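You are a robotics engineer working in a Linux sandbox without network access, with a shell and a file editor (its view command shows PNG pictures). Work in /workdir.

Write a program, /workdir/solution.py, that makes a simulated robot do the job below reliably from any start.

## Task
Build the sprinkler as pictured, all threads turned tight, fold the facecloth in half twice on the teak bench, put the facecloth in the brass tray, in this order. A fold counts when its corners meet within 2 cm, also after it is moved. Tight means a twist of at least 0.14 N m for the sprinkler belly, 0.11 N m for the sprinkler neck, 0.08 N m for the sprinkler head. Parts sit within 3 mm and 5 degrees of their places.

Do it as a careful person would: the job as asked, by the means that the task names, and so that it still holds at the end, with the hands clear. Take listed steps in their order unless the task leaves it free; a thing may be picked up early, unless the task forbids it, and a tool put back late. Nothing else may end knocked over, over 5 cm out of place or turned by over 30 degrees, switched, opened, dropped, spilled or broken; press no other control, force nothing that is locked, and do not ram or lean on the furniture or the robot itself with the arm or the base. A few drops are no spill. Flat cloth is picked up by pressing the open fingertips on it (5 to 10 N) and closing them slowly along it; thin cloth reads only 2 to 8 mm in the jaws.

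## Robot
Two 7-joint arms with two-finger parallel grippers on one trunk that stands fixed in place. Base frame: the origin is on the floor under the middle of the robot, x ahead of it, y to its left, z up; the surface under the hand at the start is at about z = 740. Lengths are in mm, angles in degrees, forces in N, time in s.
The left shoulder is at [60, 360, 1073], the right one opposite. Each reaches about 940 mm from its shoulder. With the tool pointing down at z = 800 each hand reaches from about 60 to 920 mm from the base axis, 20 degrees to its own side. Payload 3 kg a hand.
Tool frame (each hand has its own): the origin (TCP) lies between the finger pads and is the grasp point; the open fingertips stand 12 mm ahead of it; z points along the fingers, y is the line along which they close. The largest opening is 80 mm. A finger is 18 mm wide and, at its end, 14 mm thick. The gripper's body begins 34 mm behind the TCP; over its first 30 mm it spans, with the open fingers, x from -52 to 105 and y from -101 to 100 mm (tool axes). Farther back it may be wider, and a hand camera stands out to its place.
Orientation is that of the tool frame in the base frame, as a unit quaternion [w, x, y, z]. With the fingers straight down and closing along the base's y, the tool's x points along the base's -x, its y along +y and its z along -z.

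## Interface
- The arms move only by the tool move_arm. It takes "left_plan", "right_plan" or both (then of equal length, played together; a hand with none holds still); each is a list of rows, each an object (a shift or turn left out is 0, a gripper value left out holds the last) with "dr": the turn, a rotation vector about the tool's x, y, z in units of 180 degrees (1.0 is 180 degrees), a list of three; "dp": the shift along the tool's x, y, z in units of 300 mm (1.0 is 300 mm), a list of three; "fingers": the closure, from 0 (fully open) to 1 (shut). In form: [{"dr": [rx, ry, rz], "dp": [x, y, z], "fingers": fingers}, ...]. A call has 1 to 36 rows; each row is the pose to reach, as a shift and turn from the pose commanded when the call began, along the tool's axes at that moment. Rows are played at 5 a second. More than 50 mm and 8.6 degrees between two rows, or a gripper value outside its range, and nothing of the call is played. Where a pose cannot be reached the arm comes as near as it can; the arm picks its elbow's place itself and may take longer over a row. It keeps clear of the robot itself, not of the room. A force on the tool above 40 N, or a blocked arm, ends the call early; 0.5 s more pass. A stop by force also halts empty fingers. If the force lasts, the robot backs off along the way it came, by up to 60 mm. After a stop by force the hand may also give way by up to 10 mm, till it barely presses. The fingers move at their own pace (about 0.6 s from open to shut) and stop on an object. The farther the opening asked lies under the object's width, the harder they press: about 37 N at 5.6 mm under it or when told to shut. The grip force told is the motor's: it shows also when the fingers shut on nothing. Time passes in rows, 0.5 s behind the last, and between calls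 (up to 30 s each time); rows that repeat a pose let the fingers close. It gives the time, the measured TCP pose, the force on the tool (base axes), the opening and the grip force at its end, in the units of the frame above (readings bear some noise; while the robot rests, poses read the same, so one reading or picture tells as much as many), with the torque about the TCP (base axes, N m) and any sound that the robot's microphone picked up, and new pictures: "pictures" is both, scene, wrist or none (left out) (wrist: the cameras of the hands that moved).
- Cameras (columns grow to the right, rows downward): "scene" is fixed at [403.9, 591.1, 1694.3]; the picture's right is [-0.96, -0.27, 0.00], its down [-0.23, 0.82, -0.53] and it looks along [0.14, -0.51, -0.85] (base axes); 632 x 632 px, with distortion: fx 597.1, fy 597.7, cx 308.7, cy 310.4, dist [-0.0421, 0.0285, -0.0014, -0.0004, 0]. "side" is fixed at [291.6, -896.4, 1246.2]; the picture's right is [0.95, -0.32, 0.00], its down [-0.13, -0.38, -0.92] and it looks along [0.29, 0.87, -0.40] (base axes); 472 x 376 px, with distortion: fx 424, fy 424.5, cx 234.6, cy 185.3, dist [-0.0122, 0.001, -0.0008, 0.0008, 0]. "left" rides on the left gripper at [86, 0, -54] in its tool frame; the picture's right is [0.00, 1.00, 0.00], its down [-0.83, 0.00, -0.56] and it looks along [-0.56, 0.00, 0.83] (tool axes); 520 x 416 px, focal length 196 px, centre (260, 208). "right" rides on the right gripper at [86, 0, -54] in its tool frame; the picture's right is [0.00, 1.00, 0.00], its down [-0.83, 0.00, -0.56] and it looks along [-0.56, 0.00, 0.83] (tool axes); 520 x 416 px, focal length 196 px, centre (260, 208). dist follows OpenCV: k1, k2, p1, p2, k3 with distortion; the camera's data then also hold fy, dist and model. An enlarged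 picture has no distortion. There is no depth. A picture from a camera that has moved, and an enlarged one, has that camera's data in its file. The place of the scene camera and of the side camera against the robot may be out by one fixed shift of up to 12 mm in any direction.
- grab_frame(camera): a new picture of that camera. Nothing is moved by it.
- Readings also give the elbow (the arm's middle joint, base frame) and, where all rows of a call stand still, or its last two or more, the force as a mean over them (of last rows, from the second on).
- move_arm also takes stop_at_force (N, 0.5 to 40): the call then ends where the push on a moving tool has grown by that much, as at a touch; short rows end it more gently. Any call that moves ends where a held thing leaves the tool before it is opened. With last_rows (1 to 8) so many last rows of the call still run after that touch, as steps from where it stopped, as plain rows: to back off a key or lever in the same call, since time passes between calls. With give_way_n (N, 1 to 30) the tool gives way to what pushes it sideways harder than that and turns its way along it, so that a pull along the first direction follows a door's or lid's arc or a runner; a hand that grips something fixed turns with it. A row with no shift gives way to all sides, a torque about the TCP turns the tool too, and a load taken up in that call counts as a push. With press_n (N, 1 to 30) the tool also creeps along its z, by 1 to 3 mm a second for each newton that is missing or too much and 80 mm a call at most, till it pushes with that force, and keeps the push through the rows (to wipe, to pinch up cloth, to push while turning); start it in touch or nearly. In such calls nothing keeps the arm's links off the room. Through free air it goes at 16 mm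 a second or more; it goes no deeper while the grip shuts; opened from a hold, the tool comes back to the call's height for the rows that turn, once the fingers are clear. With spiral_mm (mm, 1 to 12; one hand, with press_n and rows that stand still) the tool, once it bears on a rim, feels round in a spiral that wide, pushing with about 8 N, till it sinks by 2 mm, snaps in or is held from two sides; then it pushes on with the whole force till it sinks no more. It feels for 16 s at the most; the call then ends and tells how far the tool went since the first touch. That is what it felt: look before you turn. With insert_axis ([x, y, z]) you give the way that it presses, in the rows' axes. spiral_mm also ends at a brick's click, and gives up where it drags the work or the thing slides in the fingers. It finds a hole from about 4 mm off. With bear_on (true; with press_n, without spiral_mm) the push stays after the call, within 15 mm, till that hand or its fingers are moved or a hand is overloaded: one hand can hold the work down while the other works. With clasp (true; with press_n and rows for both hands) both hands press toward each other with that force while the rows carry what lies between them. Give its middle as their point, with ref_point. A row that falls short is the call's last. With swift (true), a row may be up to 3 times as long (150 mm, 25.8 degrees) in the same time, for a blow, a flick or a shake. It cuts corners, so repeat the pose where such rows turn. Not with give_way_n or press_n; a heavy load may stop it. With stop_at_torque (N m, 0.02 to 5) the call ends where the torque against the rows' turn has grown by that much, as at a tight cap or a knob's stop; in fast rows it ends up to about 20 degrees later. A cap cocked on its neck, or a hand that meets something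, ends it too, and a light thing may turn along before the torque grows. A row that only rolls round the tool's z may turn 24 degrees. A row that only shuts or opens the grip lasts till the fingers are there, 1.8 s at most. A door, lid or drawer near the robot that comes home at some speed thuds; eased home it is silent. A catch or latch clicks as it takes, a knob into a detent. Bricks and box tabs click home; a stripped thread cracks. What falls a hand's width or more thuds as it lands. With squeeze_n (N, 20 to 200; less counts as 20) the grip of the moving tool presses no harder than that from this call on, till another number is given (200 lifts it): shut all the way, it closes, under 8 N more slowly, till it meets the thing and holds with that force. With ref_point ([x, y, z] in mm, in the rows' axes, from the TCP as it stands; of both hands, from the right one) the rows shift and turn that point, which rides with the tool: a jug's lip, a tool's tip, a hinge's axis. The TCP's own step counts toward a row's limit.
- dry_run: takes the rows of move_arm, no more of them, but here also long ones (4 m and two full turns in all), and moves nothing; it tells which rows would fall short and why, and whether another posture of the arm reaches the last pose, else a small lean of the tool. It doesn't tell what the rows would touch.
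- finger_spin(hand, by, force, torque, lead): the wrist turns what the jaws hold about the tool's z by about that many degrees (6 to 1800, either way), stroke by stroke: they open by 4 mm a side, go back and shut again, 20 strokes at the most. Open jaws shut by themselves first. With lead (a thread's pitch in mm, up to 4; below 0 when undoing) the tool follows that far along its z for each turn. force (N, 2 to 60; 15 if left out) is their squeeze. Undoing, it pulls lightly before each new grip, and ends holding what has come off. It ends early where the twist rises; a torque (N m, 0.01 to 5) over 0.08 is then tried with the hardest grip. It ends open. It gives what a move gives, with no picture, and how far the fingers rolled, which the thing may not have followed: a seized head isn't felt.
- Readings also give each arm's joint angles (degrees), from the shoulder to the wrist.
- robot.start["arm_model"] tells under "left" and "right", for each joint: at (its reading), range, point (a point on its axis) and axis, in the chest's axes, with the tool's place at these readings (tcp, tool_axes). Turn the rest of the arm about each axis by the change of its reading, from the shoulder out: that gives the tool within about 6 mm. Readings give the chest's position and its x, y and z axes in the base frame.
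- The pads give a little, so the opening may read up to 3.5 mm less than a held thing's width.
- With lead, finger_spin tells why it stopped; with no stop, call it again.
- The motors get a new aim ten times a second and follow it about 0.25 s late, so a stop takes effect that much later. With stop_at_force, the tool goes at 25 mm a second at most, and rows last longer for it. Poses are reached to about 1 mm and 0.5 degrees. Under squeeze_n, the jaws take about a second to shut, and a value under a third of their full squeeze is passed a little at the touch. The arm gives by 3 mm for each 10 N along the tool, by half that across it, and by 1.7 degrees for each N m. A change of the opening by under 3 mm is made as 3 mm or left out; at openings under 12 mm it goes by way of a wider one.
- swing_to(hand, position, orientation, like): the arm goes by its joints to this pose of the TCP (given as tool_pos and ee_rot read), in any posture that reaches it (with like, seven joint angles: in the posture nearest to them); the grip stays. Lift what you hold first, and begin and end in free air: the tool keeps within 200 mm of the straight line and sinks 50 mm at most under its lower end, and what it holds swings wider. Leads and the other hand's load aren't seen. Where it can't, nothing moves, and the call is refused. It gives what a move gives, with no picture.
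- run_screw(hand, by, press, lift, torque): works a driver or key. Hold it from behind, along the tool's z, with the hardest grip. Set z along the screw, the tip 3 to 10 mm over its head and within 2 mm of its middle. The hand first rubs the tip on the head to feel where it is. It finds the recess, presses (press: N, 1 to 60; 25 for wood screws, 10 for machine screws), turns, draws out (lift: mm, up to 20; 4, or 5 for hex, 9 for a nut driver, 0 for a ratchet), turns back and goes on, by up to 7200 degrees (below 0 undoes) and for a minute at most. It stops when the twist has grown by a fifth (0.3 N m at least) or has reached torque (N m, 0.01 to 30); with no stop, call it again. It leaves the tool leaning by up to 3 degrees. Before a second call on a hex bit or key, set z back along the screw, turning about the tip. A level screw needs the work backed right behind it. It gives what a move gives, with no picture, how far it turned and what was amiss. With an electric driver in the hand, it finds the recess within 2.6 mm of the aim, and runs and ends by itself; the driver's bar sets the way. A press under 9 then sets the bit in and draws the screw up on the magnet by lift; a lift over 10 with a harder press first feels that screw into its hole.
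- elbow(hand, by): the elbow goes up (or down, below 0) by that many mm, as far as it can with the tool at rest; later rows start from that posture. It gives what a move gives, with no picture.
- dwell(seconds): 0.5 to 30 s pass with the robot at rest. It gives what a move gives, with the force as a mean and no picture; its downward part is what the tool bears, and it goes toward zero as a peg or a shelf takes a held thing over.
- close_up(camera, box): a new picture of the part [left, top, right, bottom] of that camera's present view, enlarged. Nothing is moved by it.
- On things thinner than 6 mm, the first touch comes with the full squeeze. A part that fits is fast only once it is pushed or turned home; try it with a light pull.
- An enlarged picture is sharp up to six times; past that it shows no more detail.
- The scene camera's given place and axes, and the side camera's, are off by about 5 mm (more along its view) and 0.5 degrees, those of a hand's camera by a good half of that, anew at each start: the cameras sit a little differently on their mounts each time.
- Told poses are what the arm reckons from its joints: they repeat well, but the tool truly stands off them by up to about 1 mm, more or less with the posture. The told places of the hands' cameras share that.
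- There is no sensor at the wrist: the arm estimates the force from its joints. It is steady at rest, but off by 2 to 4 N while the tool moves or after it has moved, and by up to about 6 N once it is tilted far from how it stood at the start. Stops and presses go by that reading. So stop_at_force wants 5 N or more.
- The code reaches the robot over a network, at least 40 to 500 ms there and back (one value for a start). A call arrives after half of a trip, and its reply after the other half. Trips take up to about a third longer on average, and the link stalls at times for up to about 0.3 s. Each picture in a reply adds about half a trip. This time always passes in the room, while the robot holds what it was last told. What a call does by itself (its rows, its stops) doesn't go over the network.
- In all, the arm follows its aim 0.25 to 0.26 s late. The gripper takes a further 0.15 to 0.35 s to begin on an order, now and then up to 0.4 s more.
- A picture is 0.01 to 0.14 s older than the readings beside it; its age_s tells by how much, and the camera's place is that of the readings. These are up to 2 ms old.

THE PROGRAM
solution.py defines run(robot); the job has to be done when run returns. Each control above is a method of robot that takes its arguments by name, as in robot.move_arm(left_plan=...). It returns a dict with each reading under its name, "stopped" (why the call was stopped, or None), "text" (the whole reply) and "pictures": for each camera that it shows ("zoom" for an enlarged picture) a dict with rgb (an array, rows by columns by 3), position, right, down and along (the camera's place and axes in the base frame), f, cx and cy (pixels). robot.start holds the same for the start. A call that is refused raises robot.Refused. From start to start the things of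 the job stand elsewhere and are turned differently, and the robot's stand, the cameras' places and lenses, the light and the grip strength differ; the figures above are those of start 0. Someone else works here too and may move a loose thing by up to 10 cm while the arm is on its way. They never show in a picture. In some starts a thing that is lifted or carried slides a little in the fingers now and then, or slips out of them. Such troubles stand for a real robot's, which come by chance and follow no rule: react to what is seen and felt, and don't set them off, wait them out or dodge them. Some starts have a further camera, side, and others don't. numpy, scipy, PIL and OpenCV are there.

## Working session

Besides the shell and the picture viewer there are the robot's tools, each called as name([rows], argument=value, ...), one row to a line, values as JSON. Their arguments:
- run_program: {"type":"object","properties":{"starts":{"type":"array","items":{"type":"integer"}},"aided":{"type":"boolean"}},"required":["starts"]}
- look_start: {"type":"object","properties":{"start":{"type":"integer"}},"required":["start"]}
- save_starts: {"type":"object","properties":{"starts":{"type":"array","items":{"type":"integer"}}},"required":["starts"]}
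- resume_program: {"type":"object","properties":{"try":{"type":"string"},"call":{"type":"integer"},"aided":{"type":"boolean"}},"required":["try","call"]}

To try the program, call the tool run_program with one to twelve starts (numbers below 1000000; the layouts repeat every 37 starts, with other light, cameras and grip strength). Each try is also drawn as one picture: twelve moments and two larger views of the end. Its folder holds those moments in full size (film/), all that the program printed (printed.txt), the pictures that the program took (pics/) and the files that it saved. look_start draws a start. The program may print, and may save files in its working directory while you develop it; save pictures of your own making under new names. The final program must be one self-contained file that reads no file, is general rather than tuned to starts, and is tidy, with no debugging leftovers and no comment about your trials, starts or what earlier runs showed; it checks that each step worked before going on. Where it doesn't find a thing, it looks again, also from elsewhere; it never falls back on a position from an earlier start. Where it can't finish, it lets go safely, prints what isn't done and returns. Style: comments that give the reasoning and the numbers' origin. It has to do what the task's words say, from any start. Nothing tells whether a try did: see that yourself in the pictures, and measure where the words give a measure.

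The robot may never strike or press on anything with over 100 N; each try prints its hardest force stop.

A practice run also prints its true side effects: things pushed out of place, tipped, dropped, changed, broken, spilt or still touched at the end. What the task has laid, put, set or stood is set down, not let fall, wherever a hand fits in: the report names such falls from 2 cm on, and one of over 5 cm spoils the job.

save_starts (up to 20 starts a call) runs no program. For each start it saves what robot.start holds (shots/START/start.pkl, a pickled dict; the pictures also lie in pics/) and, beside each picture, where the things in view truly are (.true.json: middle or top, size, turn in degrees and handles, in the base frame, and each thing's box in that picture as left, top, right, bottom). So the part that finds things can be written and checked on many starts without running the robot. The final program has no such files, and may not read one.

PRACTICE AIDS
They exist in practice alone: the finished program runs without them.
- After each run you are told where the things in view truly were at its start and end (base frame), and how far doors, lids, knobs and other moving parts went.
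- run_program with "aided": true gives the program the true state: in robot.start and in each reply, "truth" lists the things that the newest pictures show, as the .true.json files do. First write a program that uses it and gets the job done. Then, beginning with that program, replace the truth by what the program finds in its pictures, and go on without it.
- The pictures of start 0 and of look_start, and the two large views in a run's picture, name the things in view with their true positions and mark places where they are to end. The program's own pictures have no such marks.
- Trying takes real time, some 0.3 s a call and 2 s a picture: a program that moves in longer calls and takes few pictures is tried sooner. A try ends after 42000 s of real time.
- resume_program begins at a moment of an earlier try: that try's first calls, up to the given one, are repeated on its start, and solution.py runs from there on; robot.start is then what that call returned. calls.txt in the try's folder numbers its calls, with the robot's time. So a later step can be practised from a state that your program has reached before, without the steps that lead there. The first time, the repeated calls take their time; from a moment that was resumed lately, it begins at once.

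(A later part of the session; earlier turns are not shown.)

```bash
cd /workdir && cat src/30_shapes.py src/35_fit.py src/45_search.py
```

```text
# ---------------------------------------------------------------- the sprinkler's parts
class Shape:
    """A turned part, by its half section: (height, radius) from the bottom round to the top."""

    def __init__(self, name, section, rests):
        self.name, self.rests = name, rests
        self.section = np.array(section, float)
        self.height, self.radius = self.section.max(0)
        self.section[:, 0] -= self.height / 2
        self.reach = norm(self.section).max()
        self.solid = np.zeros((int(self.radius * 4) + 3, int(self.height * 4) + 5), np.uint8)
        cv2.fillPoly(self.solid, [self.cells(self.section).round().astype(np.int32)], 1)
        self.solid = cv2.erode(self.solid, np.ones((3, 3), np.uint8))
        self.prepare_edges(spacing=self.reach / 20)
        levels = np.linspace(1.5, self.height - 1.5, int(self.height / self.reach * 4) + 1)
        widths = [np.flatnonzero(self.solid[:, int(4 * z + 2)]).max() / 4 for z in levels]
        self.lining = np.c_[levels - self.height / 2, np.array(widths) - 1]

    def cells(self, section):
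        return (section + [self.height / 2 + 0.5, 0]) * 4

    def prepare_edges(self, spacing):
        """Points on the flanks, which show as the outline, and on the rims between them."""
        sides = np.diff(self.section, axis=0)
        normals = unit(sides[:, ::-1] * [-1, 1])
        flanks, rims = [], []
        for start, side, normal in zip(self.section, sides, normals):
            if normal[1] > 0.1:
                count = int(norm(side) / spacing) + 1
                flanks += [[*(start + side * (k + 0.5) / count), *normal] for k in range(count)]
        for corner, before, after in zip(self.section[1:], normals, normals[1:]):
            if before[0] * after[1] < before[1] * after[0]:  # an outer corner
                angles = np.linspace(0, 2 * np.pi, int(2 * np.pi * corner[1] / spacing), False)
                rims += [[*corner, angle, *before, *after] for angle in angles]
        self.flanks, self.rims = np.array(flanks), np.array(rims)

    def edges(self, across, up):
        """Points and directions of the edges that an eye at (across, 0, up) of the part sees."""
        z, r, normal_z, normal_r = self.flanks.T
        cosine = (r - normal_z * (up - z) / normal_r) / max(across, 1e-6)
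        z, r, normal_z, normal_r = np.tile(self.flanks[np.abs(cosine) < 1], (2, 1)).T
        angle = np.outer([-1, 1], np.arccos(cosine[np.abs(cosine) < 1])).ravel()
        points = [np.c_[r * np.cos(angle), r * np.sin(angle), z]]
        ways = [np.c_[-normal_z * np.cos(angle), -normal_z * np.sin(angle), normal_r]]

        z, r, angle = self.rims[:, :3].T
        sight = np.c_[up - z, across * np.cos(angle) - r]
        before, after = self.rims[:, 3:5], self.rims[:, 5:]
        seen = ((sight * before).sum(1) > 0).astype(int) + ((sight * after).sum(1) > 0)
        # Between two faces in view, only a corner sharper than 45 degrees shows as an edge.
        edge = (seen == 1) | ((seen == 2) & ((before * after).sum(1) < 0.7))
        points.append(np.c_[r * np.cos(angle), r * np.sin(angle), z][edge])
        ways.append(np.c_[-np.sin(angle), np.cos(angle), 0 * z][edge])

        points, ways = np.vstack(points), np.vstack(ways)
        toward = unit([across, 0, up] - points)[:, None]
        probes = points[:, None] + toward * np.geomspace(0.8, 2 * self.reach, 24)[:, None]
        section = np.stack([probes[..., 2], np.hypot(probes[..., 0], probes[..., 1])], -1)
        clear = ~sample(self.solid, self.cells(section)).any(1)
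        return points[clear], ways[clear]

    def centre_height(self, axis):
        """How far the middle is above a level surface that the part rests on."""
        return (self.section @ [-axis[2], np.hypot(axis[0], axis[1])]).max()


class Part:
    """A shape at its middle, with the unit vector from its bottom to its top."""

    def __init__(self, shape, centre, axis=UP):
        self.shape, self.centre, self.axis = shape, np.array(centre, float), unit(np.array(axis))

    @property
    def tilt(self):
        return np.degrees(np.arccos(np.clip(self.axis[2], -1, 1)))

    def at(self, height):
        """The point on the axis at this height over the part's own bottom."""
        return self.centre + self.axis * (height - self.shape.height / 2)

    def frame(self, toward):
        across = unit(np.cross(self.axis, toward + [1e-4, 2e-4, 3e-4]))
        return np.array([np.cross(across, self.axis), across, self.axis])

    def rings(self, section=None, count=24):
        z, r = (self.shape.section if section is None else section).T[..., None]
        angle = np.linspace(0, 2 * np.pi, count, False)
        local = np.stack(np.broadcast_arrays(r * np.cos(angle), r * np.sin(angle), z), -1)
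        return self.centre + local @ self.frame(UP)

    def surface(self):
        section = self.shape.section
        return self.rings(np.vstack([np.linspace(a, b, int(norm(b - a) / 5) + 1, False)
                                     for a, b in zip(section, section[1:])])).reshape(-1, 3)

    def envelope(self, margin):
        """Points all round the part, a margin away from it."""
        rings = self.rings(count=8).reshape(-1, 1, 3)
        return (rings + margin * np.vstack([np.eye(3), -np.eye(3)])).reshape(-1, 3)

    def carried(self, start, end):
        """The part after the hand that holds it has gone from one pose to another."""
        turn = axes_of(end) @ axes_of(start).T
        return Part(self.shape, end[:3] + turn @ (self.centre - start[:3]), turn @ self.axis)

    def skin(self):
        """Points spread just under the outer surface."""
        return self.rings(self.shape.lining, 8).reshape(-1, 3)

    def edges(self, eye):
        frame = self.frame(eye - self.centre)
        across, _, up = frame @ (eye - self.centre)
        points, ways = self.shape.edges(across, up)
        return self.centre + points @ frame, ways @ frame

    def paint(self, canvas, project):
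        rings = project(self.rings())
        for pair in zip(rings, rings[1:]):
            hull = cv2.convexHull((np.vstack(pair) * 16).astype(np.int32))
            cv2.fillConvexPoly(canvas, hull, 1, shift=4)
        return canvas


# Sections measured from pictures. "rests" are the tilts at which a part can come to lie,
# on the flat or against the board's edge.
FOOT = Shape('foot', [
    (0, 0), (0, 35), (3.8, 35.7), (9.2, 22.1), (16.8, 10.8), (22.1, 10.4), (27.5, 14.2), (30.2, 15),
    (30.2, 3.9), (37, 3.9), (38, 2.9), (38, 0)], rests=[0])
BELLY = Shape('belly', [
    (9, 0), (9, 4.3), (0, 5.4), (0, 17), (3.7, 16.5), (14.5, 25.2), (23.5, 29), (37.3, 28.3),
    (47.6, 22), (56.3, 10.5), (62, 10), (72, 9.5), (72, 7.2), (55, 7.2), (55, 0)],
    rests=[0, 70, 99, 125])
THIMBLE = Shape('thimble', [
    (0, 0), (0, 5.4), (0.8, 6.5), (14, 6.5), (14, 9.9), (16, 9.9), (16, 7), (24, 6.6), (24, 0)],
    rests=[0, 76, 110, 180])
NECK = Shape('neck', [
    (22, 0), (22, 10.3), (0, 11.5), (0, 15.8), (12, 15.7), (22.2, 11.4), (58.1, 5.8), (60.4, 10.3),
    (63, 10.3), (63, 6), (100, 6), (100, 4.2), (108, 4.1), (108, 0)], rests=[0, 94])
COLLAR = Shape('collar', [
    (3, 7), (0, 7), (0, 14.6), (10, 14.3), (10, 12.5), (3, 11), (3, 7)],
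    rests=[0, 33, 90, 147, 180])
HEAD = Shape('head', [
    (9, 0), (9, 4.3), (0, 4.7), (0, 9.5), (6.9, 9.3), (13, 13.3), (21.3, 12.4), (26, 8), (26, 0)],
    rests=[0, 75, 94, 134, 180])

# The leaflet's steps. A seat is the height of the part's bottom over the foot's. The top grip is
# the TCP's height over the part's bottom, with the part upright in the pads' grooves, and the
# width there; side grips are the heights at which the pads may touch. A thread's twist is the
# task's figure plus 0.03 N m for the error of the reading. The head's passes through all three
# threads, so it is raised to the belly's figure plus twice that error.
Thread = namedtuple('Thread', 'pitch turns twist')


class Step(namedtuple('Step', 'shape seat top_grip side_grips thread')):
    @property
    def run(self):
        """How far over its seat the part stands before it is turned in."""
        return self.thread.pitch * self.thread.turns if self.thread else 0.0


STEPS = [
    Step(BELLY, 30, (70, 19), [31], Thread(1.5, 2.8, 0.17)),
    Step(THIMBLE, 88, (29, 13), [15], None),
    Step(NECK, 92, (78, 12), [80, 36], Thread(2.0, 3.0, 0.14)),
    Step(COLLAR, 155, (14, 29), [5, 7.5], None),
    Step(HEAD, 192, (16, 26), [13, 18], Thread(1.0, 2.4, 0.20)),
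]


def stacked(steps):
    """The shape of the foot with these steps built on it."""
    canvas = np.zeros((400, 2300), np.uint8)  # ten cells to the mm
    for shape, seat in [(FOOT, 0)] + [(step.shape, step.seat) for step in steps]:
        cells = (shape.section + [seat + shape.height / 2, 0]) * 10
        cv2.fillPoly(canvas, [cells.round().astype(np.int32)], 1)
    canvas = ndimage.binary_closing(np.pad(canvas, 20), iterations=12)[20:, 20:]  # the threads' play
    contours, _ = cv2.findContours(np.uint8(canvas), cv2.RETR_EXTERNAL, cv2.CHAIN_APPROX_NONE)
    outline = max(contours, key=len)[:, 0]  # from the corner at (0, 0), outward first
    top = np.flatnonzero(outline[:, 1] == 0)[1]
    return Shape('foot', cv2.approxPolyDP(outline[:top + 1], 2, False)[:, 0] / 10, rests=[0])


STACKS = [stacked(STEPS[:count]) for count in range(len(STEPS) + 1)]


def stack_at(point, count):
    """The foot with so many parts on it, standing on the board."""
    return Part(STACKS[count], at_height(point, BOARD_TOP + STACKS[count].height / 2))


def match_edges(view, part, window):
    """Looks for the picture's edge up to `window` mm either side of each edge of the part.

    Returns the model's points, their normals in the picture, the pixels where the edges were
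    found, and how clear each was, from 0 to 1.
    """
    points, ways = part.edges(view.place)
    pixels = view.project(points)
    along = unit(view.project(points + 0.1 * ways) - pixels)
    normals = along[:, ::-1] * [1, -1]
    span = max(window * view.scale(part.centre), 1.5)
    offsets = np.linspace(-span, span, 13)
    spots = pixels[:, None] + offsets[:, None] * normals[:, None]
    pitch = max(span / 6, 1.0)

    def change(way):
        step = pitch * way[:, None]
        return norm(sample(view.lab, spots + step) - sample(view.lab, spots - step))

    # An edge that runs the wrong way is another thing's edge.
    strength = np.maximum(change(normals) - change(along), 0)
    strength = strength / (strength + 5) * view.shows(spots)
    best = (strength * np.exp(-0.5 * (offsets / span) ** 2))[:, 1:-1].argmax(1) + 1
    before, peak, after = np.take_along_axis(strength, best[:, None] + [-1, 0, 1], 1).T
    nudge = np.clip(0.5 * (after - before) / np.maximum(2 * peak - before - after, 1e-3), -0.5, 0.5)
    found = pixels + (offsets[best] + nudge * span / 6)[:, None] * normals
    shown = view.shows(pixels)
    return points[shown], normals[shown], found[shown], peak[shown]


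def edge_support(views, part):
    """How well the pictures show the part's edges just where they should be, from 0 to 1."""
    peaks = np.concatenate([match_edges(view, part, 0.4)[3] for view in views])
    return peaks.sum() / (len(peaks) + 20)


def align(views, part, free, windows=(4, 3, 2, 1.5, 1, 0.7), mount=None):
    """Moves a part till its edges lie on those in the pictures, by Gauss-Newton steps.

    `free` says how far x, y, z (mm) and the axis (degrees) may be out. With `mount`, the
    camera's mount is corrected too, in place.
    """
    start = part
    # The task puts the hand cameras' errors at about 3 mm and 0.3 degrees.
    spread = np.r_[free[:3], np.radians([free[3]] * 2), [3, 3, 4, 0.005, 0.005, 0.005]] + 1e-6
    count = 5 if mount is None else 11
    for window in windows:
        sideways = part.frame(UP)[:2]
        strayed = np.r_[part.centre - start.centre, sideways @ np.cross(start.axis, part.axis),
                        np.zeros(6) if mount is None else mount]
        # A fit is trusted to about the window's width, since errors along an edge go together.
        matrix = np.diag(window ** 2 / spread ** 2)
        vector = -matrix @ strayed
        for view in views:
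            points, normals, found, clear = match_edges(view, part, window)
            if len(points) < 10:
                continue
            scale = view.scale(part.centre)
            miss = ((found - view.project(points)) * normals).sum(1) / scale
            # The plane through the eye and an edge: moving a point across it moves the edge.
            across = np.c_[normals, -((found - view.centre) * normals).sum(1) / view.f]
            local = (points - view.place) @ view.axes
            across *= (view.f / scale / local[:, 2])[:, None]
            pull = across @ view.axes.T
            slopes = np.c_[pull, np.cross(points - part.centre, pull) @ sideways.T,
                           -across, -np.cross(local, across)]
            weight = clear ** 2 / (1 + (miss / (0.5 * window)) ** 2)
            matrix += slopes.T @ (slopes * weight[:, None])
            vector += slopes.T @ (miss * weight)
        step = np.linalg.solve(matrix[:count, :count], vector[:count])
        turn = Rotation.from_rotvec(step[3:5] @ sideways)
        part = Part(part.shape, part.centre + step[:3], turn.apply(part.axis))
        if mount is not None:
            mount += step[5:]
            for view in views:
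                view.remount(mount)
    return part


# ---------------------------------------------------------------- finding the parts
def oddness(view, layout):
    """1 where a pixel is unlike the board or bench behind it, -1 where like it, 0 where unsure."""
    pixels = np.dstack(np.meshgrid(*(np.arange(n, dtype=np.float32) for n in view.free.shape[::-1])))
    ground = view.on_level(pixels, BENCH)
    off_board = layout.board.outside(view.on_level(pixels, BOARD_TOP))
    known = ((view.free > 0) & (ground[..., 0] > layout.front + 3) & (ground[..., 1] < layout.wall - 5)
             & (layout.tray.outside(view.on_level(pixels, TRAY_RIM - 8)) > 8)
             & (layout.leaflet.local(ground)[..., 0] < -layout.leaflet.half[0] - 3))
    teak = commonest(view.hue[known & (off_board > 8)][::7], TEAK_HUE)
    board = commonest(view.hue[known & (off_board < -8)][::7], teak + BOARD_HUE)
    # Along the board's edge the ground may be any blend of the two.
    blend = np.clip((view.hue - teak) @ (board - teak) / norm(board - teak) ** 2, 0, 1)
    blend = np.where(np.abs(off_board + 2) < 7, blend, off_board < 0)
    unlike = norm(view.hue - teak - blend[..., None] * (board - teak)) / 0.1
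    # Steel mirrors the ground's hue, but it glints, and its brightness changes every way, where
    # the grain and the board's edges run straight along one of the board's axes.
    scale = view.scale(view.on_level(np.array(view.free.shape[::-1]) / 2, BENCH))
    changes = [sample(view.light, view.project(ground + way)) - sample(view.light, view.project(ground - way))
               for way in layout.board.axes]
    busy = np.minimum(*(cv2.GaussianBlur(np.abs(change), (0, 0), 1.2 * scale) for change in changes))
    coarse = cv2.resize(view.light, None, fx=0.25 / scale, fy=0.25 / scale, interpolation=cv2.INTER_AREA)
    glint = view.light - cv2.resize(ndimage.median_filter(coarse, 13), view.light.shape[::-1])
    unlike = np.hypot(unlike, np.maximum(busy / 0.08, glint / 0.35))
    return np.float32(known * np.tanh(unlike ** 2 - 1))


class Search:
    """Looks for the parts in a set of pictures taken from different sides."""

    def __init__(self, views, layout):
        self.views, self.layout = [copy.copy(view) for view in views], layout
        self.odd = [oddness(view, layout) for view in views]

    def explain(self, part):
        """What a part that was found covers is no sign of another."""
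        for view, odd in zip(self.views, self.odd):
            cover = part.paint(np.zeros(odd.shape, np.uint8), view.project)
            rim = int(np.clip(2 * view.scale(part.centre), 1, 20))
            cover = cv2.dilate(cover, np.ones((3, 3), np.uint8), iterations=rim) > 0
            odd[cover], view.free = 0, np.uint8(view.free * ~cover)

    def score(self, points):
        """The mean oddness where the pictures show these clouds of points."""
        return np.mean([sample(odd, view.project(points)).mean(-1)
                        for view, odd in zip(self.views, self.odd)], axis=0)

    def guesses(self, shape, centre, reach, count):
        """The likeliest places, each with the tilts and headings that the shape could lie at there."""
        chart = Chart(centre - reach, centre + reach, np.clip(shape.reach / 8, 2.5, 4.5))
        spots = np.vstack([chart.points(z).reshape(-1, 3) for z in (BENCH, BOARD_TOP)])
        off_board = self.layout.board.outside(spots)
        spots = spots[np.where(spots[:, 2] == BENCH, off_board > -8, off_board < 8)]
        # Only places whose middle could be inside the part are worth the full trial.
        waist = np.array([[0, 0.7 * shape.lining[:, 1].min()]])
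        core = np.maximum(*(self.score(spots[:, None] + Part(shape, UP * z).rings(waist, 8)[0])
                            for z in (shape.height / 2, shape.radius)))
        spots = spots[core >= min(core.max() - 0.2, 0.3 if shape.reach > 30 else -0.1)]
        poses = [[Part(shape, UP * shape.centre_height(axis), axis) for axis in
                  unit(np.sin(tilt) * np.array([heading(a) for a in range(0, 360, 20)])
                       + np.cos(tilt) * UP)[:18 if np.sin(tilt) > 0.01 else 1]]
                 for tilt in np.radians(shape.rests)]
        scores = [np.array([self.score(spots[:, None] + pose.skin()) for pose in tilted])
                  for tilted in poses]
        # The brass tray throws a wide glow on the bench, whereas a part has plain ground round it.
        around = self.score(spots[:, None] + (shape.reach + 8) * heading(np.arange(0, 360, 20)))
        scores = [table - np.maximum(around + 0.5, 0) / 2 for table in scores]
        best = np.vstack(scores).max(0)
        for _ in range(count):
            place = spots[best.argmax()]
            near = norm((spots - place)[:, :2]) < max(shape.reach / 3, 8)
            for tilted, table in zip(poses, scores):
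                for pose, row in zip(tilted, np.where(near, table, -1)):
                    if row.max() > best.max() - 0.2:
                        yield Part(shape, spots[row.argmax()] + pose.centre, pose.axis)
            best[norm((spots - place)[:, :2]) < shape.reach * 1.3] = -1
            if best.max() < 0.1:
                return

    def refine(self, guess):
        """The part fitted from a guess, and how sure the fit is, from 0 to 1."""
        standing = min(guess.tilt, 180 - guess.tilt) < 0.1
        windows = (7, 5, 4, 3, 2, 1.5, 1, 0.7)[0 if guess.shape.reach > 30 else 2:]
        part = align(self.views, guess, (4, 4, 3, 0.5 if standing else 10), windows)
        filled = max(self.score(part.skin()), 0.05)
        return part, edge_support(self.views, part) * filled ** 0.25

    def neighbours(self, part):
        """A lying part slid, swung and turned end for end: where a fit may have gone astray."""
        along = heading(bearing(part.axis))
        slide = part.shape.reach / 7
        for k in (-2, -1, 1, 2):
            yield Part(part.shape, part.centre + k * slide * along, part.axis)
        for k, swing in itertools.product((-1, 0, 1), (-9, 9, 180)):
            axis = Rotation.from_euler('z', swing, degrees=True).apply(part.axis)
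            yield Part(part.shape, part.centre + k * slide * along, axis)

    def find(self, shapes, centre, reach, count=1, known=()):
        """The best fit of any of these shapes within reach of a place, and its sureness."""
        guesses = [guess for shape in shapes for guess in self.guesses(shape, centre, reach, count)]
        best = max(map(self.refine, [*guesses, *known]), key=lambda fit: fit[1])
        while best[0].tilt > 6:
            better = max(map(self.refine, self.neighbours(best[0])), key=lambda fit: fit[1])
            if better[1] < best[1] + 0.01:
                break
            best = better
        return best
```

```bash
cd /workdir && cat src/50_room.py src/55_scout.py; cat dev.py ef.py e20.py e15.py mk.sh
```

```text
# ---------------------------------------------------------------- keeping clear
SHOULDER = {'left': np.array([60.0, 360.0, 1073.0]), 'right': np.array([60.0, -360.0, 1073.0])}
WRIST_BACK = 207.0  # from the TCP to the wrist's joint, by the arm's model
WOUND_UP, UNWOUND = 95.0, -150.0  # yaws, counted from the arm's heading, short of joint 7's ends


def arm_heading(hand, point):
    return bearing(point[:3] - SHOULDER[hand])


def in_reach(hand, pose):
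    """A quick rule, drawn from dry runs, for the poses that an arm takes without changing posture."""
    wrist = backed(pose, WRIST_BACK)[:3]
    return (290 < norm(wrist - SHOULDER[hand]) < 725
            and UNWOUND - 8 < pose[3] - arm_heading(hand, wrist) < WOUND_UP + 8)


def block_gap(pose, opening, points):
    """The least distance from the hand to these points."""
    blocks = hand_blocks(opening)
    local = ((points - pose[:3]) @ axes_of(pose))[:, None]
    local = local[norm(local[:, 0] - [0, 0, -50]) < 165]
    return norm(np.maximum(np.maximum(blocks[:, 0] - local, local - blocks[:, 1]), 0)).min(initial=40)


def block_corners(pose, opening):
    blocks = hand_blocks(opening)
    corners = blocks[:, list(itertools.product((0, 1), repeat=3)), [0, 1, 2]].reshape(-1, 3)
    return pose[:3] + corners @ axes_of(pose).T


Stance = namedtuple('Stance', 'hand pose joints')
Route = namedtuple('Route', 'ways end')


def stance(arms, hand):
    return Stance(hand, arms.pose(hand), arms.joints(hand))


class Room:
    """The things on the bench, for the hands and the arms to keep clear of."""

    def __init__(self, layout, chains):
        self.layout, self.chains = layout, chains
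        self.solids = layout.solids()
        self.parts = {}  # by name; the foot stands for all that is built on it

    def others(self, name):
        return [part for key, part in self.parts.items() if key != name]

    def obstacles(self, but=None):
        return np.vstack([self.solids] + [part.surface() for part in self.others(but)])

    def ball_gap(self, centres, radii, points):
        """The least distance from these balls to the points, the wall and the ground."""
        gaps = [spatial.distance.cdist(centres, points).min(1), self.layout.wall - centres[:, 1],
                centres[:, 2] - self.layout.floor(centres)]
        return (np.min(gaps, axis=0) - radii).min()

    def gap(self, pose, opening, points, load=None):
        """The hand's least distance to the points and the wall; below 0 if it is too low."""
        corners = block_corners(pose, opening)
        if (corners[:, 2] < self.layout.floor(corners) + 1).any():
            return -1.0
        gaps = [block_gap(pose, opening, points), self.layout.wall - 10 - corners[:, 1].max()]
        if load:
            gaps.append(self.ball_gap(load.centre[None], load.shape.reach, points))
        return min(gaps)

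    def lets_in(self, hand, pose, opening, points, margin):
        """Whether the hand can come to this pose both from above and along its fingers."""
        way = [pose, *(backed(pose, d) for d in (20, 45, 70)),
               *(shifted(start, UP * d) for start in (pose, backed(pose, 60)) for d in (30, 70, 120))]
        return all(in_reach(hand, stage) for stage in way[:4]) and all(
            self.gap(stage, opening, points) >= margin for stage in way)

    def trace(self, start, ways, points):
        """The stance after these waypoints, if the joints get there and the links stay clear."""
        chain = self.chains[start.hand]
        postures = chain.track(start.joints, steps_through([start.pose, *ways], turn=12))
        # An arm that is nearer than 15 mm to something already may at least move away.
        margin = min(15, self.ball_gap(*chain.balls(start.joints), points) - 3)
        if postures and all(self.ball_gap(*chain.balls(q), points) > margin for q in postures[::-1]):
            return Stance(start.hand, ways[-1], postures[-1])
        return None

    def route(self, start, goal, opening, load=None):
        """The lowest way up, across and down to a pose that is clear, or None."""
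        points = self.obstacles(load and load.shape.name)

        def crossings():
            for z in start.pose[2] + np.arange(0, 330, 30):
                first, last = at_height(start.pose, z), at_height(goal, max(z, goal[2]))
                upright = [np.r_[pose[:4], 0, 0] for pose in (first, last)]
                for ways in ([first, last], [first, *upright, last]):
                    if all(self.gap(pose, opening, points, load and load.carried(start.pose, pose)) > 18
                           for pose in steps_through(ways, stride=25, turn=12)):
                        yield ways

        for ways in itertools.islice(crossings(), 5):
            end = self.trace(start, [*ways, goal], points)
            if end:
                return Route(ways, end)
        return None


def straighten(arms, room, hand, beyond=50):
    """Move by move the shoulder's joints wind up against each other; this undoes it in time."""
    if np.abs(arms.joints(hand)[[0, 2]]).max() > beyond:
        # Here the upper arm stands upright, so those joints turn back without moving the hand.
        travel(arms, room, hand, pose_at(SHOULDER[hand] + [530, 0, 20]))
        arms.unwind(hand)
        log('  unwound', arms.joints(hand), arms.pose(hand))


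LOOSE_TOP = BOARD_TOP + NECK.height + 30  # under this the TCP may meet a thing that was moved


def travel(arms, room, hand, goal, opening=None, load=None):
    """Takes the hand up, across and down to a pose."""
    widest = max(arms.width(hand), opening or 0)
    route = room.route(stance(arms, hand), goal, widest, load)
    if not route:
        arms.raise_elbow(hand)
        route = room.route(stance(arms, hand), goal, widest, load)
    if not route:
        raise Mishap('there was no clear way')
    first, *ways = route.ways
    if first[2] > arms.pose(hand)[2] + 1:
        arms.move(hand, first)
    arms.move(hand, *ways, at_height(goal, np.clip(LOOSE_TOP, goal[2], ways[-1][2])), opening=opening)
    if arms.pose(hand)[2] > goal[2] + 2 and arms.feel(hand, goal):
        raise Mishap('something was in the way')


# ---------------------------------------------------------------- looking at the sprinkler
OVER_ALL = 1060.0  # a height at which the hand is clear of the finished sprinkler and the leaflet
OVERVIEW = pose_at((430, 280, 1090), pitch=15)  # shows the bench from the tray to the wall
# From the board's middle: x, y and the pitch at which the fingers hide none of the parts.
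SURVEY = ((-15, -140, 15), (-100, 0, 5), (-15, 140, 15), (-60, 280, 10))
# Yaw from the arm's heading, pitch and distance. Seen from opposite sides, a camera's errors
# cancel; to measure those errors takes two distances as well.
STUDY = ((85, -10, 130), (-30, -10, 130), (-145, -10, 130))
CALIBRATION = ((90, 0, 120), (10, 0, 220), (-70, 0, 120), (-145, 0, 190))
SURE = 0.3  # fitted parts score 0.4 to 0.7, and fits to the wrong thing under 0.25


class Scout:
    """Finds the sprinkler's parts with the left hand's camera and keeps the room up to date."""

    def __init__(self, arms, eyes):
        self.arms, self.eyes = arms, eyes
        self.room = None
        self.calibrated = False

    def survey(self, built, started, attempt):
        """Looks the bench over for the foot, with the parts that are on it, and the loose parts."""
        aside = heading(137 * attempt) * min(25 * attempt, 50)  # each time from other places
        self.arms.rise('left', OVER_ALL)
        self.arms.move('left', shifted(OVERVIEW, aside), opening=WIDE_OPEN)
        self.arms.raise_elbow('left')
        whole = self.eyes.whole('left')
        board = Layout([whole]).board
        # The parts start on the board or just beside it. Later they may be anywhere up to the wall.
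        area = Oblong(board.centre + [-20, 90 * bool(attempt), 0], 0, (480, 700) if attempt else (420, 420))
        views = []
        for x, y, pitch in SURVEY[:4 if attempt else 3]:
            spot = np.maximum(board.centre + [x, y, 0] + aside, [350, 0, 1040])
            self.arms.move('left', pose_at(spot, pitch=pitch))
            views.append(self.eyes.closer('left', area.corners(), tiles=2))
        if not self.calibrated:
            self.find_parts([whole, *views], area, [[FOOT]])
            self.calibrate()
            for view in (whole, *views):
                view.remount(self.eyes.mount['left'])
        loose = [step.shape for step in STEPS[built + started:]]
        # A small shape fits inside a large thing, so the large ones are found first.
        self.find_parts([whole, *views], area, [[STACKS[built + started]]] + [
            [shape] for shape in loose if shape.reach > 30] + [[s for s in loose if s.reach <= 30]])

    def find_parts(self, views, area, groups):
        self.room = Room(Layout(views), self.arms.chain)
        search = Search(views[1:], self.room.layout)
        log('  layout', self.room.layout.front, self.room.layout.wall)
        for shapes in groups:
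            while shapes:
                part, sure = search.find(shapes, area.centre, np.r_[area.half + 30, 0], count=3)
                log('  found', part, sure)
                if sure < 0.25:
                    break
                self.room.parts[part.shape.name] = part
                search.explain(part)
                shapes = [shape for shape in shapes if shape is not part.shape]
        if 'foot' not in self.room.parts:
            raise Mishap('the foot was not seen')

    def viewpoint(self, part, yaw, pitch, distance):
        """The pose nearest to the one asked for that is free and points the fingers at the part."""
        points = self.room.obstacles()
        choices = itertools.product(range(-60, 61, 20), (0, 15, 30, 45), (0, 40, 80, 130, 190))
        for turn, lean, more in sorted(choices, key=lambda c: abs(c[0]) + c[1] + c[2] / 3):
            pose = pose_at(part.centre, arm_heading('left', part.centre) + yaw + turn, pitch + lean)
            pose = backed(pose, distance + more)
            if (in_reach('left', pose) and self.room.gap(pose, WIDE_OPEN, points) > 25
                    and self.room.route(stance(self.arms, 'left'), pose, WIDE_OPEN)):
                return pose
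        raise Mishap(f'there was no place to see the {part.shape.name} from')

    def look_round(self, part, looks):
        """Enlarged pictures of a part from several sides."""
        straighten(self.arms, self.room, 'left')
        wound = self.arms.pose('left')[3] - arm_heading('left', part.centre)
        views = []
        for look in looks[::1 if abs(looks[0][0] - wound) < abs(looks[-1][0] - wound) else -1]:
            travel(self.arms, self.room, 'left', self.viewpoint(part, *look), WIDE_OPEN)
            self.arms.raise_elbow('left')
            views.append(self.eyes.closer('left', part.envelope(18)))
        return views

    def calibrate(self):
        """Measures how the camera sits on the hand, with the foot on the board as the mark."""
        foot = self.room.parts['foot']
        # The other parts are not known yet, so the hand keeps over the tallest.
        views = self.look_round(foot, CALIBRATION)
        mount = np.zeros(6)
        foot = align(views, stack_at(foot.centre, 0), (6, 6, 0, 0), (12, 8, 6, 4, 3, 2, 1.5, 1, 0.7, 0.7), mount)
        log('  mount', mount[:3], np.degrees(mount[3:]), foot, edge_support(views, foot))
        if min(edge_support([view], foot) for view in views) < 0.45:
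            raise Mishap('the foot did not stay put while it was looked at')
        self.eyes.mount['left'], self.calibrated = mount, True

    def study(self, name):
        """Looks closely at a loose part and returns it as it now lies."""
        if name not in self.room.parts:
            raise Mishap(f'the {name} was not seen')
        part = self.room.parts[name]
        search = Search(self.look_round(part, STUDY), self.room.layout)
        for other in self.room.others(name):
            search.explain(other)
        part, sure = search.find([part.shape], part.centre, np.array([18, 18, 0]), known=[part])
        log('  study', part, sure)
        if sure < SURE:
            raise Mishap(f'the {name} was not where it had been')
        self.room.parts[name] = part
        return part

    def locate_stack(self, views, count):
        """The foot with so many parts on it, as these pictures show it."""
        before = stack_at(self.room.parts['foot'].centre, count)
        stack = align(views, before, (8, 8, 0.5, 0), windows=(12, 9, 6, 4, 3, 2, 1.5, 1, 0.7))
        log('  stack', stack, stack.centre - before.centre, [edge_support([v], stack) for v in views])
        if min(edge_support([view], stack) for view in views) < 0.3:
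            raise Mishap('the foot was not where it had been')
        return stack

    def inspect(self, built):
        """Looks at the next step's seat. Returns its part, or None if that is not there."""
        step = STEPS[built]
        whole = stack_at(self.room.parts['foot'].centre, built + 1)
        views = self.look_round(whole, STUDY)
        stack = self.locate_stack(views, built)
        self.room.parts['foot'] = stack_at(stack.centre, built + 1)
        seated = stack.at(step.seat + step.shape.height / 2)
        fits = [align(views, Part(step.shape, seated + UP * rise), (1, 1, 2, 3), windows=(3, 2, 1.5, 1, 0.7))
                for rise in (0, 4, 8)]
        part = max(fits, key=lambda fit: edge_support(views, fit))
        log('  inspect', part, edge_support(views, part), part.centre - seated)
        return part if edge_support(views, part) > 0.3 else None


# ---- dev hooks
import builtins, pickle, time
SPY=None
def fmt(a):
    if isinstance(a,Part):
        t=SPY.truth.get(a.shape.name) if SPY else None
        e=' err%s/%d'%(fmt(a.at(SH0[a.shape.name].height/2)-t['centre']),t['tilt']) if t else ''
        return '%s%s t%.0f az%.0f%s'%(a.shape.name,fmt(a.centre.round()),a.tilt,bearing(a.axis),e)
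    if isinstance(a,(np.ndarray,list,tuple)): return '['+' '.join(fmt(x) for x in a)+']'
    if isinstance(a,(float,np.floating)): return ('%.2f'%a if abs(a)<1 else '%.1f'%a).rstrip('0').rstrip('.')
    return str(a)
SH0={s.name:s for s in (FOOT,BELLY,THIMBLE,NECK,COLLAR,HEAD)}
def log(*a):
    with open('log.txt','a') as f: builtins.print('%4.0f'%(SPY.t if SPY else 0),'#%d'%(SPY.n if SPY else 0),*map(fmt,a),file=f)
def print(*a):
    log('PRINT',*a); builtins.print(*a)
def extra(r):
    std=('time_s','left_','right_','chest','left joints','right joints','stops so far','head pan','hardest press')
    return [l[:200] for l in r['text'].split('\n') if not l.startswith(std)]
class Spy:
    def __init__(s,robot):
        global SPY; SPY=s
        s.robot=robot; s.start=robot.start; s.Refused=robot.Refused; s.truth={}; s.shots=[]; s.moves=[]; s.tag=''; s.t=0; s.n=0; s.w=80; s.note(robot.start)
    def note(s,r):
        s.t=r.get('time_s') or s.t; s.w={h:r.get(h+'_grip_width') for h in HANDS} if r.get('left_grip_width') is not None else s.w
        for t in r.get('truth') or []: s.truth[t['name'].split()[-1] if t['name']!='towel tray' else 'towel']=t
    def __getattr__(s,name):
        f=getattr(s.robot,name)
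        def call(**kw):
            r=f(**kw); s.note(r); s.n+=1
            if name in('grab_frame','close_up'):
                for p in r['pictures'].values():
                    s.shots.append((s.n,{k:v for k,v in p.items() if k!='rgb'},dict(s.truth),s.w.get(kw['camera'],80)))
            elif name!='dry_run':
                s.moves.append((s.n,name,kw,{k:v for k,v in r.items() if k not in('pictures','truth')}))
                e=[x for x in extra(r) if 'changed by as much' not in x and x.strip()]
                if e: log('   !',e)
            return r
        return call
    def dump(s): pickle.dump(s.shots,open('shots.pkl','wb')); pickle.dump(({k:v for k,v in s.start.items() if k!='pictures'},s.moves),open('moves.pkl','wb'))
def guarded(f):
    def run(robot):
        R=Spy(robot)
        try: f(R)
        except Exception:
            import traceback; log(traceback.format_exc())
        finally: R.dump()
    return run
def true_room(A,T):
    L=Layout.__new__(Layout); b=T['board']; t=T['tray']; l=T['leaflet']; B=T['bench']['top']
    L.board=Oblong(b['centre'],b['yaw']+90,BOARD_SIZE); L.tray=Oblong(t['centre'],t['yaw']+90,TRAY_SIZE)
    L.leaflet=Oblong(np.array(l['centre'])-83*heading(l['yaw']+90),l['yaw']+90,(30,420)); L.front=B[0]-399; L.wall=B[1]+650
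    room=Room(L,A.chain); room.parts['foot']=stack_at(np.array(T['foot']['centre']),5)
    return room
def true_corners(tag='',camera='scene'):
    SPY.truth.pop('facecloth',None)
    for c in (camera,'right','left'):
        SPY.grab_frame(camera=c)
        if 'facecloth' in SPY.truth: break
    t=SPY.truth['facecloth']; C=np.array(t['own_corners'],float)
    if tag: log(tag,C.round(),'open',t['lies_open'],'top',t['top_z'])
    return C
HEAPS=np.array([[704,-246,515,-354],[684,-247,483,-332],[725,-187,582,-333],[737,-280,624,-464],[649,-425,464,-555],[651,-269,481,-411],[630,-316,434,-398],[771,-332,567,-401],[662,-291,469,-396],[814,-305,614,-367],[679,-233,563,-405],[587,-252,380,-331],[612,-318,495,-483],[701,-219,527,-353],[646,-187,477,-335],[635,-211,490,-341],[603,-316,468,-459],[609,-222,429,-343],[666,-256,469,-328],[687,-291,504,-419],[729,-224,544,-341],[755,-194,563,-284],[718,-334,538,-450],[616,-169,452,-315],[733,-302,622,-501],[670,-261,484,-370],[592,-218,425,-359],[631,-246,483,-403],[731,-375,546,-491],[688,-211,517,-330],[621,-198,430,-288],[665,-201,556,-398],[627,-328,454,-451],[684,-203,540,-345],[735,-326,571,-472],[774,-217,584,-333],[764,-239,589,-365]])
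def layout_index(C): return int(norm(HEAPS-np.r_[C[1][:2],C[3][:2]]).argmin())
def probe(tag,o):
    if tag=='tray':
        t=SPY.truth.get('tray')
        if t: log('   tray err',(o.centre-t['centre'])[:2],wrap(2*(o.yaw-t['yaw']-90))/2)
        return
    if tag=='done': log('DONE'); return after(*o)
    if tag in('tail','piece','corner','trail','third') and 'facecloth' in SPY.truth: C=np.array(SPY.truth['facecloth']['own_corners'],float)
    else:
        try: C=true_corners('','scene' if tag in('stretched','steep') else 'right')
        except KeyError: return
    if tag=='corner': k=norm(C-o.tip).argmin(); log('   corner',o.tip[:2],o.way,o.clear,'T',k,(C[k]-o.tip).round()); return
    d=spatial.distance.squareform(spatial.distance.pdist(C[:,:2])); t=SPY.truth['facecloth']
    log('   T',tag,((C-o.start)@o.axes.T).round(),'max',d.max().round(),'open',t['lies_open'],'top',t['top_z']-BENCH)
def after(F,pad): pass
def dev_folder(R):
    A=Arms(R); E=Eyes(A); T=dict(R.truth)
    if 'leaflet' not in T: T['leaflet']=dict(centre=[T['board']['centre'][0]+400,T['board']['centre'][1],0],yaw=-90)
    room=true_room(A,T); foot=room.parts['foot']=stack_at(np.array(T['foot']['centre']),0)
    views=[]; spot=at_height(foot.centre+[-60,150,0],1040); b=bearing(foot.centre-spot)
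    for d in (-25,25):
        A.move('left',pose_at(spot,b+d)); views.append(E.closer('left',foot.envelope(18)))
    m=np.zeros(6); align(views,foot,(0,0,0,0),(12,8,6,4,3,2,1.5,1,0.7,0.7),m); E.mount['left']=m
    return Folder(A,E,room)
def attempts(F,n,rest=lambda F,span:F.put_in_tray(F.fold_across(F.fold_lengthwise(span)))):
    for _ in range(n):
        try: rest(F,F.spread_out()); log('DONE'); return True
        except Mishap as m: print('Facecloth:',m)
        finally: F.attempt+=1
run=guarded(run)
def after(F,pad):
    A=F.arms; p=pose_at(pad.at(13,13,60),pad.yaw+90)
    A.move('right',p,opening=0); A.feel('right',at_height(p,BENCH+30),stride=2); A.grip(['right'],0,press_n=6); log('  pat z',A.pose('right')[2]-BENCH)
    A.ease('right'); A.move('right',shifted(A.pose('right'),UP*40),stride=10); F.inspect(pad,4,4)
@guarded
def run(R):
    F=dev_folder(R); attempts(F,3); F.let_go()
#!/bin/bash
# mk.sh part1.py part2.py ... -> solution.py
cat "$@" > /workdir/solution.py
```

```bash
cd /workdir && cat tools/plantest.py tools/droptest.py tools/reach.py | head -150; cat tools/f2.py
```

```text
exec(open('/workdir/tools/env.py').read())
import truth
np.set_printoptions(precision=1,suppress=True,linewidth=200)
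S0=pickle.load(open('/workdir/shots/0/start.pkl','rb')); CH={h:Chain(S0,h) for h in HANDS}
class FA:
    def __init__(s,p):
        s.p=pose_at(at_height(p.centre,p.centre[2]+150),arm_heading('left',p.centre)+[85,-145][rng.integers(2)]); s.p[:2]+=unit(s.p[:2]-[60,360])*max(0,330-norm(s.p[:2]-[60,360]))
        s.q=CH['left'].track(CH['left'].told,steps_through([pose_at(S0['left_tool_pos']),s.p]))[-1]
    def pose(s,h): return s.p
    def joints(s,h): return s.q
    def reaches(s,*a): return True
def room_of(T):
    L=Layout.__new__(Layout); b=T['sprinkler board']; t=T['brass tray']; l=T['sprinkler leaflet']; B=T['teak bench']['top']
    L.board=Oblong(b['centre'],b['yaw']+90,BOARD_SIZE); L.tray=Oblong(t['centre'],t['yaw']+90,TRAY_SIZE)
    L.leaflet=Oblong(np.array(l['centre'])-83*heading(l['yaw']+90),l['yaw']+90,(30,420)); L.front=B[0]-399; L.wall=B[1]+650
    return Room(L,CH)
NM={'foot':'sprinkler foot','belly':'sprinkler belly','thimble':'sieve thimble','neck':'sprinkler neck','collar':'petal collar','head':'sprinkler head'}
rng=np.random.default_rng(int(sys.argv[1]))
for st in (map(int,sys.argv[2].split(',')) if len(sys.argv)>2 else range(37)):
    T=truth.load(st)
    if any(v not in T for v in NM.values()) or 'sprinkler leaflet' not in T: print(st,'incomplete'); continue
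    R=room_of(T)
    for n,k in NM.items():
        t=T[k]; c=np.array(t['centre']); az=t['yaw'] if n=='neck' else rng.uniform(0,360)
        if n=='collar' and t['tilt']>5:
            loc=R.layout.board.local(c); i=np.argmax(np.abs(loc)-R.layout.board.half); az=bearing(R.layout.board.axes[i]*np.sign(loc[i]))
        R.parts[n]=Part(SH[n],c,np.sin(np.radians(t['tilt']))*heading(az)+np.cos(np.radians(t['tilt']))*UP)
    out=[]; t0=time.time()
    for k,step in enumerate(STEPS):
        for s2 in STEPS[3:]*(k<3):
            p=R.parts[s2.shape.name]
            if norm((p.centre-R.parts['foot'].centre)[:2])<CROWDED:
                plan=(p.tilt>=6 and plan_move(FA(p),R,p,tippings(p,s2))) or plan_move(FA(p),R,p,carryings(p))
                out.append(f'[{s2.shape.name}{p.tilt:.0f} {"ok" if plan else "no"}]')
                if plan:
                    q=p.carried(plan[0].pose,plan[1]); rest=min(s2.shape.rests,key=lambda r:abs(r-q.tilt)); ax=np.sin(np.radians(rest))*heading(bearing(q.axis))+np.cos(np.radians(rest))*UP
                    R.parts[s2.shape.name]=Part(s2.shape,at_height(q.centre,R.layout.floor(q.centre)+s2.shape.centre_height(ax)),ax)
        n=step.shape.name; s=f'{n}{R.parts[n].tilt:.0f}'
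        for it in range(5):
            p=R.parts[n]
            if p.tilt<5 and plan_top_grip(FA(p),R,p,step) is not None: break
            plan=(p.tilt>=6 and plan_move(FA(p),R,p,tippings(p,step))) or plan_move(FA(p),R,p,carryings(p))
            if not plan: s+=' FAIL'+fmt(p.centre); break
            tn,pl=plan
            q=p.carried(tn.pose,pl); s+=f'>({tn.pose[4]:.0f},{pl[4]:.0f},w{tn.width:.0f}+{tn.opening-tn.width:.0f}){q.tilt:.0f}'
            rest=min(step.shape.rests,key=lambda r:abs(r-q.tilt)); ax=np.sin(np.radians(rest))*heading(bearing(q.axis))+np.cos(np.radians(rest))*UP
            R.parts[n]=Part(step.shape,at_height(q.centre,R.layout.floor(q.centre)+step.shape.centre_height(ax)),ax)
        else: s+=' LOOP'
        if s[len(n):]!='0': out.append(s)
        del R.parts[n]; R.parts['foot']=Part(STACKS[k+1],R.parts['foot'].at(STACKS[k+1].height/2))
    print(st,' '.join(out),round(time.time()-t0))
# droptest.py seed n name [tilts]: a part dropped anywhere in a rest pose; can the planner stand it up?
exec(open('/workdir/tools/plantest.py').read().split("NM={")[0])
rng=np.random.default_rng(int(sys.argv[1])); name=sys.argv[3]; k=[s.shape.name for s in STEPS].index(name); step=STEPS[k]; sh=step.shape
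FLAT={'collar':[0,90,180],'head':[0,75,134,180],'thimble':[0,76,110,180],'neck':[0,96],'belly':[0,99,125]}[name]
def settle(q):
    rest=min(FLAT,key=lambda r:abs(r-q.tilt))
    if name=='collar': rest=0 if q.tilt<66 else 90 if q.tilt<108 else 180
    ax=np.sin(np.radians(rest))*heading(bearing(q.axis))+np.cos(np.radians(rest))*UP
    return Part(sh,at_height(q.centre,R.layout.floor(q.centre)+sh.centre_height(ax)),ax)
bad=0
for it in range(int(sys.argv[2])):
    T=truth.load(int(rng.integers(37)))
    if 'sprinkler leaflet' not in T: continue
    R=room_of(T); L=R.layout; R.parts['foot']=stack_at(np.array(T['sprinkler foot']['centre']),k); tilt=rng.choice(list(map(int,sys.argv[4].split(','))))
    while True:
        c=np.array([rng.uniform(L.front+40,L.board.centre[0]+160),rng.uniform(L.board.centre[1]-120,L.wall-120),BENCH]); az=rng.uniform(0,360); o=L.board.outside(c)
        if norm((c-R.parts['foot'].centre)[:2])<70 or L.tray.outside(c)<30: continue
        if tilt in FLAT and abs(o)>sh.reach: break
        if tilt not in FLAT and 1<o<4:
            loc=L.board.local(c); i=np.argmax(np.abs(loc)-L.board.half); az=bearing(L.board.axes[i]*np.sign(loc[i]))+180*(tilt>90); break
    ax=np.sin(np.radians(tilt))*heading(az)+np.cos(np.radians(tilt))*UP
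    R.parts[name]=Part(sh,at_height(c,L.floor(c)+sh.centre_height(ax)),ax); s=f'{tilt} {fmt(c[:2].round())} az{az:.0f} foot{norm((c-R.parts["foot"].centre)[:2]):.0f} '; t0=time.time()
    for _ in range(6):
        p=R.parts[name]
        if p.tilt<5 and plan_top_grip(FA(p),R,p,step) is not None: break
        plan=(p.tilt>=6 and plan_move(FA(p),R,p,tippings(p,step))) or plan_move(FA(p),R,p,carryings(p))
        if not plan: s+=' FAIL'; bad+=1; break
        tn,pl=plan; q=p.carried(tn.pose,pl); s+=f'>({tn.pose[4]:.0f},{pl[4]:.0f},w{tn.width:.0f},h{q.centre[2]-sh.centre_height(q.axis)-L.floor(q.centre):.0f}){q.tilt:.0f}'
        R.parts[name]=settle(q)
    else: s+=' LOOP'; bad+=1
    print(s,round(time.time()-t0),flush=True)
print('bad',bad)
# offline: runs the Folder's choreography on a fake robot that only tracks the joints. usage: reach.py [layouts] [D along]
exec(open('/workdir/tools/lay.py').read().split("if __name__")[0])
def probe(*a): pass
def log(*a): pass
DA=float(sys.argv[2]) if len(sys.argv)>2 else 50
class FA:
    def __init__(s,room):
        s.room=room; s.chain=CH; s.p={h:pose_at(S0[h+'_tool_pos']) for h in HANDS}; s.q={h:CH[h].told.copy() for h in HANDS}; s.w={h:80 for h in HANDS}; s.robot=s; s.worst={}; s.pts=room.obstacles(); s.tag=''; s.reply={h+k:0 for h in HANDS for k in('_finger_force','_contact_force')}
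    def dwell(s,**k): pass
    def pose(s,h): return s.p[h].copy()
    def joints(s,h): return s.q[h]
    def width(s,h): return s.w[h]
    def note(s,k,v):
        import inspect
        if v<s.worst.get(k,(1e9,))[0]: s.worst[k]=(round(v),'/'.join([f.function for f in inspect.stack(0) if f.function in dir(Folder) and f.function not in('go','spread_out')][:2]),*s.p['left'][:3].round().astype(int).tolist(),*s.p['right'][:3].round().astype(int).tolist())
    def glide(s,ways,**k):
        if 'stop_at_force' in k:
            a=np.array([s.p[h] for h in HANDS]); b=np.array([ways[h][0] for h in HANDS]); d0=norm((a[0]-a[1])[:3]); d1=norm((b[0]-b[1])[:3]); t=(d1-40-d0)/(d1-d0)
            s.move_all({h:[p] for h,p in zip(HANDS,a+(b-a)*t)}); return False
        s.move_all(ways); return True
    def move_all(s,ways,opening=None,**k):
        hands=list(ways); pts=np.array([[s.p[h],*ways[h]] for h in hands]).swapaxes(0,1)
        for st in steps_through(pts,40,10):
            for h,p in zip(hands,st):
                q=CH[h].track(s.q[h],p[None])
                if q is None: s.note('FAIL '+h,-norm(backed(p,207)[:3]-SHOULDER[h])); s.worst['q']=(0,s.q[h].round().tolist(),p.round().tolist())
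                else: s.q[h]=q[0]
                s.note('joint '+h,min((s.q[h]-CH[h].low).min(),(CH[h].high-s.q[h]).min())); s.p[h]=p; s.note('reach '+h,800-norm(backed(p,207)[:3]-SHOULDER[h]))
                if h=='right' and p[2]<800: s.note('q6',abs(s.q[h][5]))
                s.note('link',s.room.ball_gap(*CH[h].balls(s.q[h]),s.pts))
                if p[2]>800: s.note('hand',s.room.gap(p,40,s.pts))
            B=[CH[h].balls(s.q[h]) for h in HANDS]
            B=[(np.vstack([c,s.p[h][:3]+np.array([[0,-65,-65],[0,65,-65],[65,0,-70]])@axes_of(s.p[h]).T]),np.r_[r,42,42,45]) for (c,r),h in zip(B,HANDS)]
            s.note('arms',(spatial.distance.cdist(B[0][0],B[1][0])-B[0][1][:,None]-B[1][1]).min())
    def move(s,h,*w,**k): s.move_all({h:w},**k)
    def feel(s,h,*w,**k): s.move(h,*[at_height(x,max(x[2],755)) for x in w]); return False
    def grip(s,*a,**k): pass
    def raise_elbow(s,h):
        c=CH[h]; P=c.forward(s.q[h])[0]; z0=P[3][2]
        if abs((P[3]-P[0])@unit(np.cross(P[4]-P[0],UP)))<=60: return
        for _ in range(200):
            P,ax,_=c.forward(s.q[h]); J=np.c_[np.cross(ax,P[7]-P[:7])/300,ax].T; n=np.linalg.svd(J)[2][-1]
            g=(np.cross(ax[:3],P[3]-P[:3])[:,2])@n[:3]; q=c.track(s.q[h]+np.sign(g)*n*1.5,s.p[h][None])
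            if not q or c.forward(q[0])[0][3][2]<=P[3][2] or P[3][2]>z0+100: break
            s.q[h]=q[0]
    def play(s,*a,**k): return True
    def rows(s,*a): return []
    def swing(s,h,like):
        like=np.array(like,float); P,_,T=CH[h].forward(like); e=(Rotation.from_matrix(T)*Rotation.from_matrix(FINGERS_DOWN)).as_euler('ZYX',degrees=True)
        q=CH[h].track(like,steps_through([np.r_[P[7],e],s.p[h]]))[-1]
        for t in np.linspace(0,1,9): s.note('swing',-norm(CH[h].forward(s.q[h]+t*(q-s.q[h]))[0][7]-s.p[h][:3]))
        s.q[h]=q; s.sw=True
    def unwind(s,h): s.q[h]=CH[h].track(CH[h].told,steps_through([pose_at(S0[h+'_tool_pos']),s.p[h]]))[-1]
def check(*a): pass
def stripe_shown(*a): return 1
TA=float(sys.argv[4]) if len(sys.argv)>4 else 0
WAY=float(sys.argv[3]) if len(sys.argv)>3 else -135
class F2(Folder):
    def holds(s,h): return False
    def pinch(s,h,*a): s.arms.w[h]=a[2].least+1; Folder.pinch(s,h,*a); return True
    def find_tail(s,*k):
        e=s.strip_edge(); return Edge(e.at(TA,25),e.at(TA+397,25)),0
    def pick_up(s):
        straighten(s.arms,s.room,'right',25)
        s.go('right',pose_at((s.front+300,s.end+230,1100),pitch=15)); s.take_corner('right',Corner(np.array([s.front+350,s.end+200,740]),36,1),[130]); s.arms.move('right',leaned('right',pose_at((s.front+310,s.end+170,1260),s.arms.pose('right')[3])))
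        s.k=getattr(s,'k',0)+1; return Corner(0,WAY+s.arms.pose('right')[3],1) if s.k>1 else None
    def scoop_up(s,sc,edge,along,finger):
# f2.py RUN: corners (near-low absolute; near-top, far-top, far-low relative) through fold 2 and the carry
import sys,glob,re,numpy as np
def arr(s): return np.array([float(x) if x not in('-','') else 0 for x in re.sub(r'[\[\]]','',s).split(' ')])
f=lambda v:'(%3.0f,%3.0f,%2.0f)'%tuple(v)
for d in sorted(glob.glob(f'/workdir/runs/{sys.argv[1]}_start*')):
    if sys.argv[2:] and d.split('start')[1] not in sys.argv[2:]: continue
    order=None
    for l in open(d+'/log.txt'):
        m=re.match(r'\s*(\d+) #(\d+)\s+(.*)',l)
        if not m: continue
        n,t=m[2],m[3]
        if t.startswith('T tail'):
            C=arr(re.search(r'\[\[.*\]\]',t)[0]).reshape(4,3); low=np.argsort(C[:,2])[:2]; a,b=low[np.argsort(C[low,0])]; order=[a,a^1,b^1,b]; w=''
        elif t.startswith('piece'): p=re.sub(r'\.\d\b','',t[6:])
        elif t.startswith('pinched') and order: w=' '.join(t.split()[4:])
        elif t.startswith('T ') and order and t.split()[1] in('piece','scooped','arch','lifted','down'):
            C=arr(re.search(r'\[\[.*\]\]',t)[0]).reshape(4,3)[order]; k=t.split()[1]
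            print(d.split('start')[1],'#'+n,k[:5],*map(f,C),p if k=='piece' else w if k=='scooped' else '')
```

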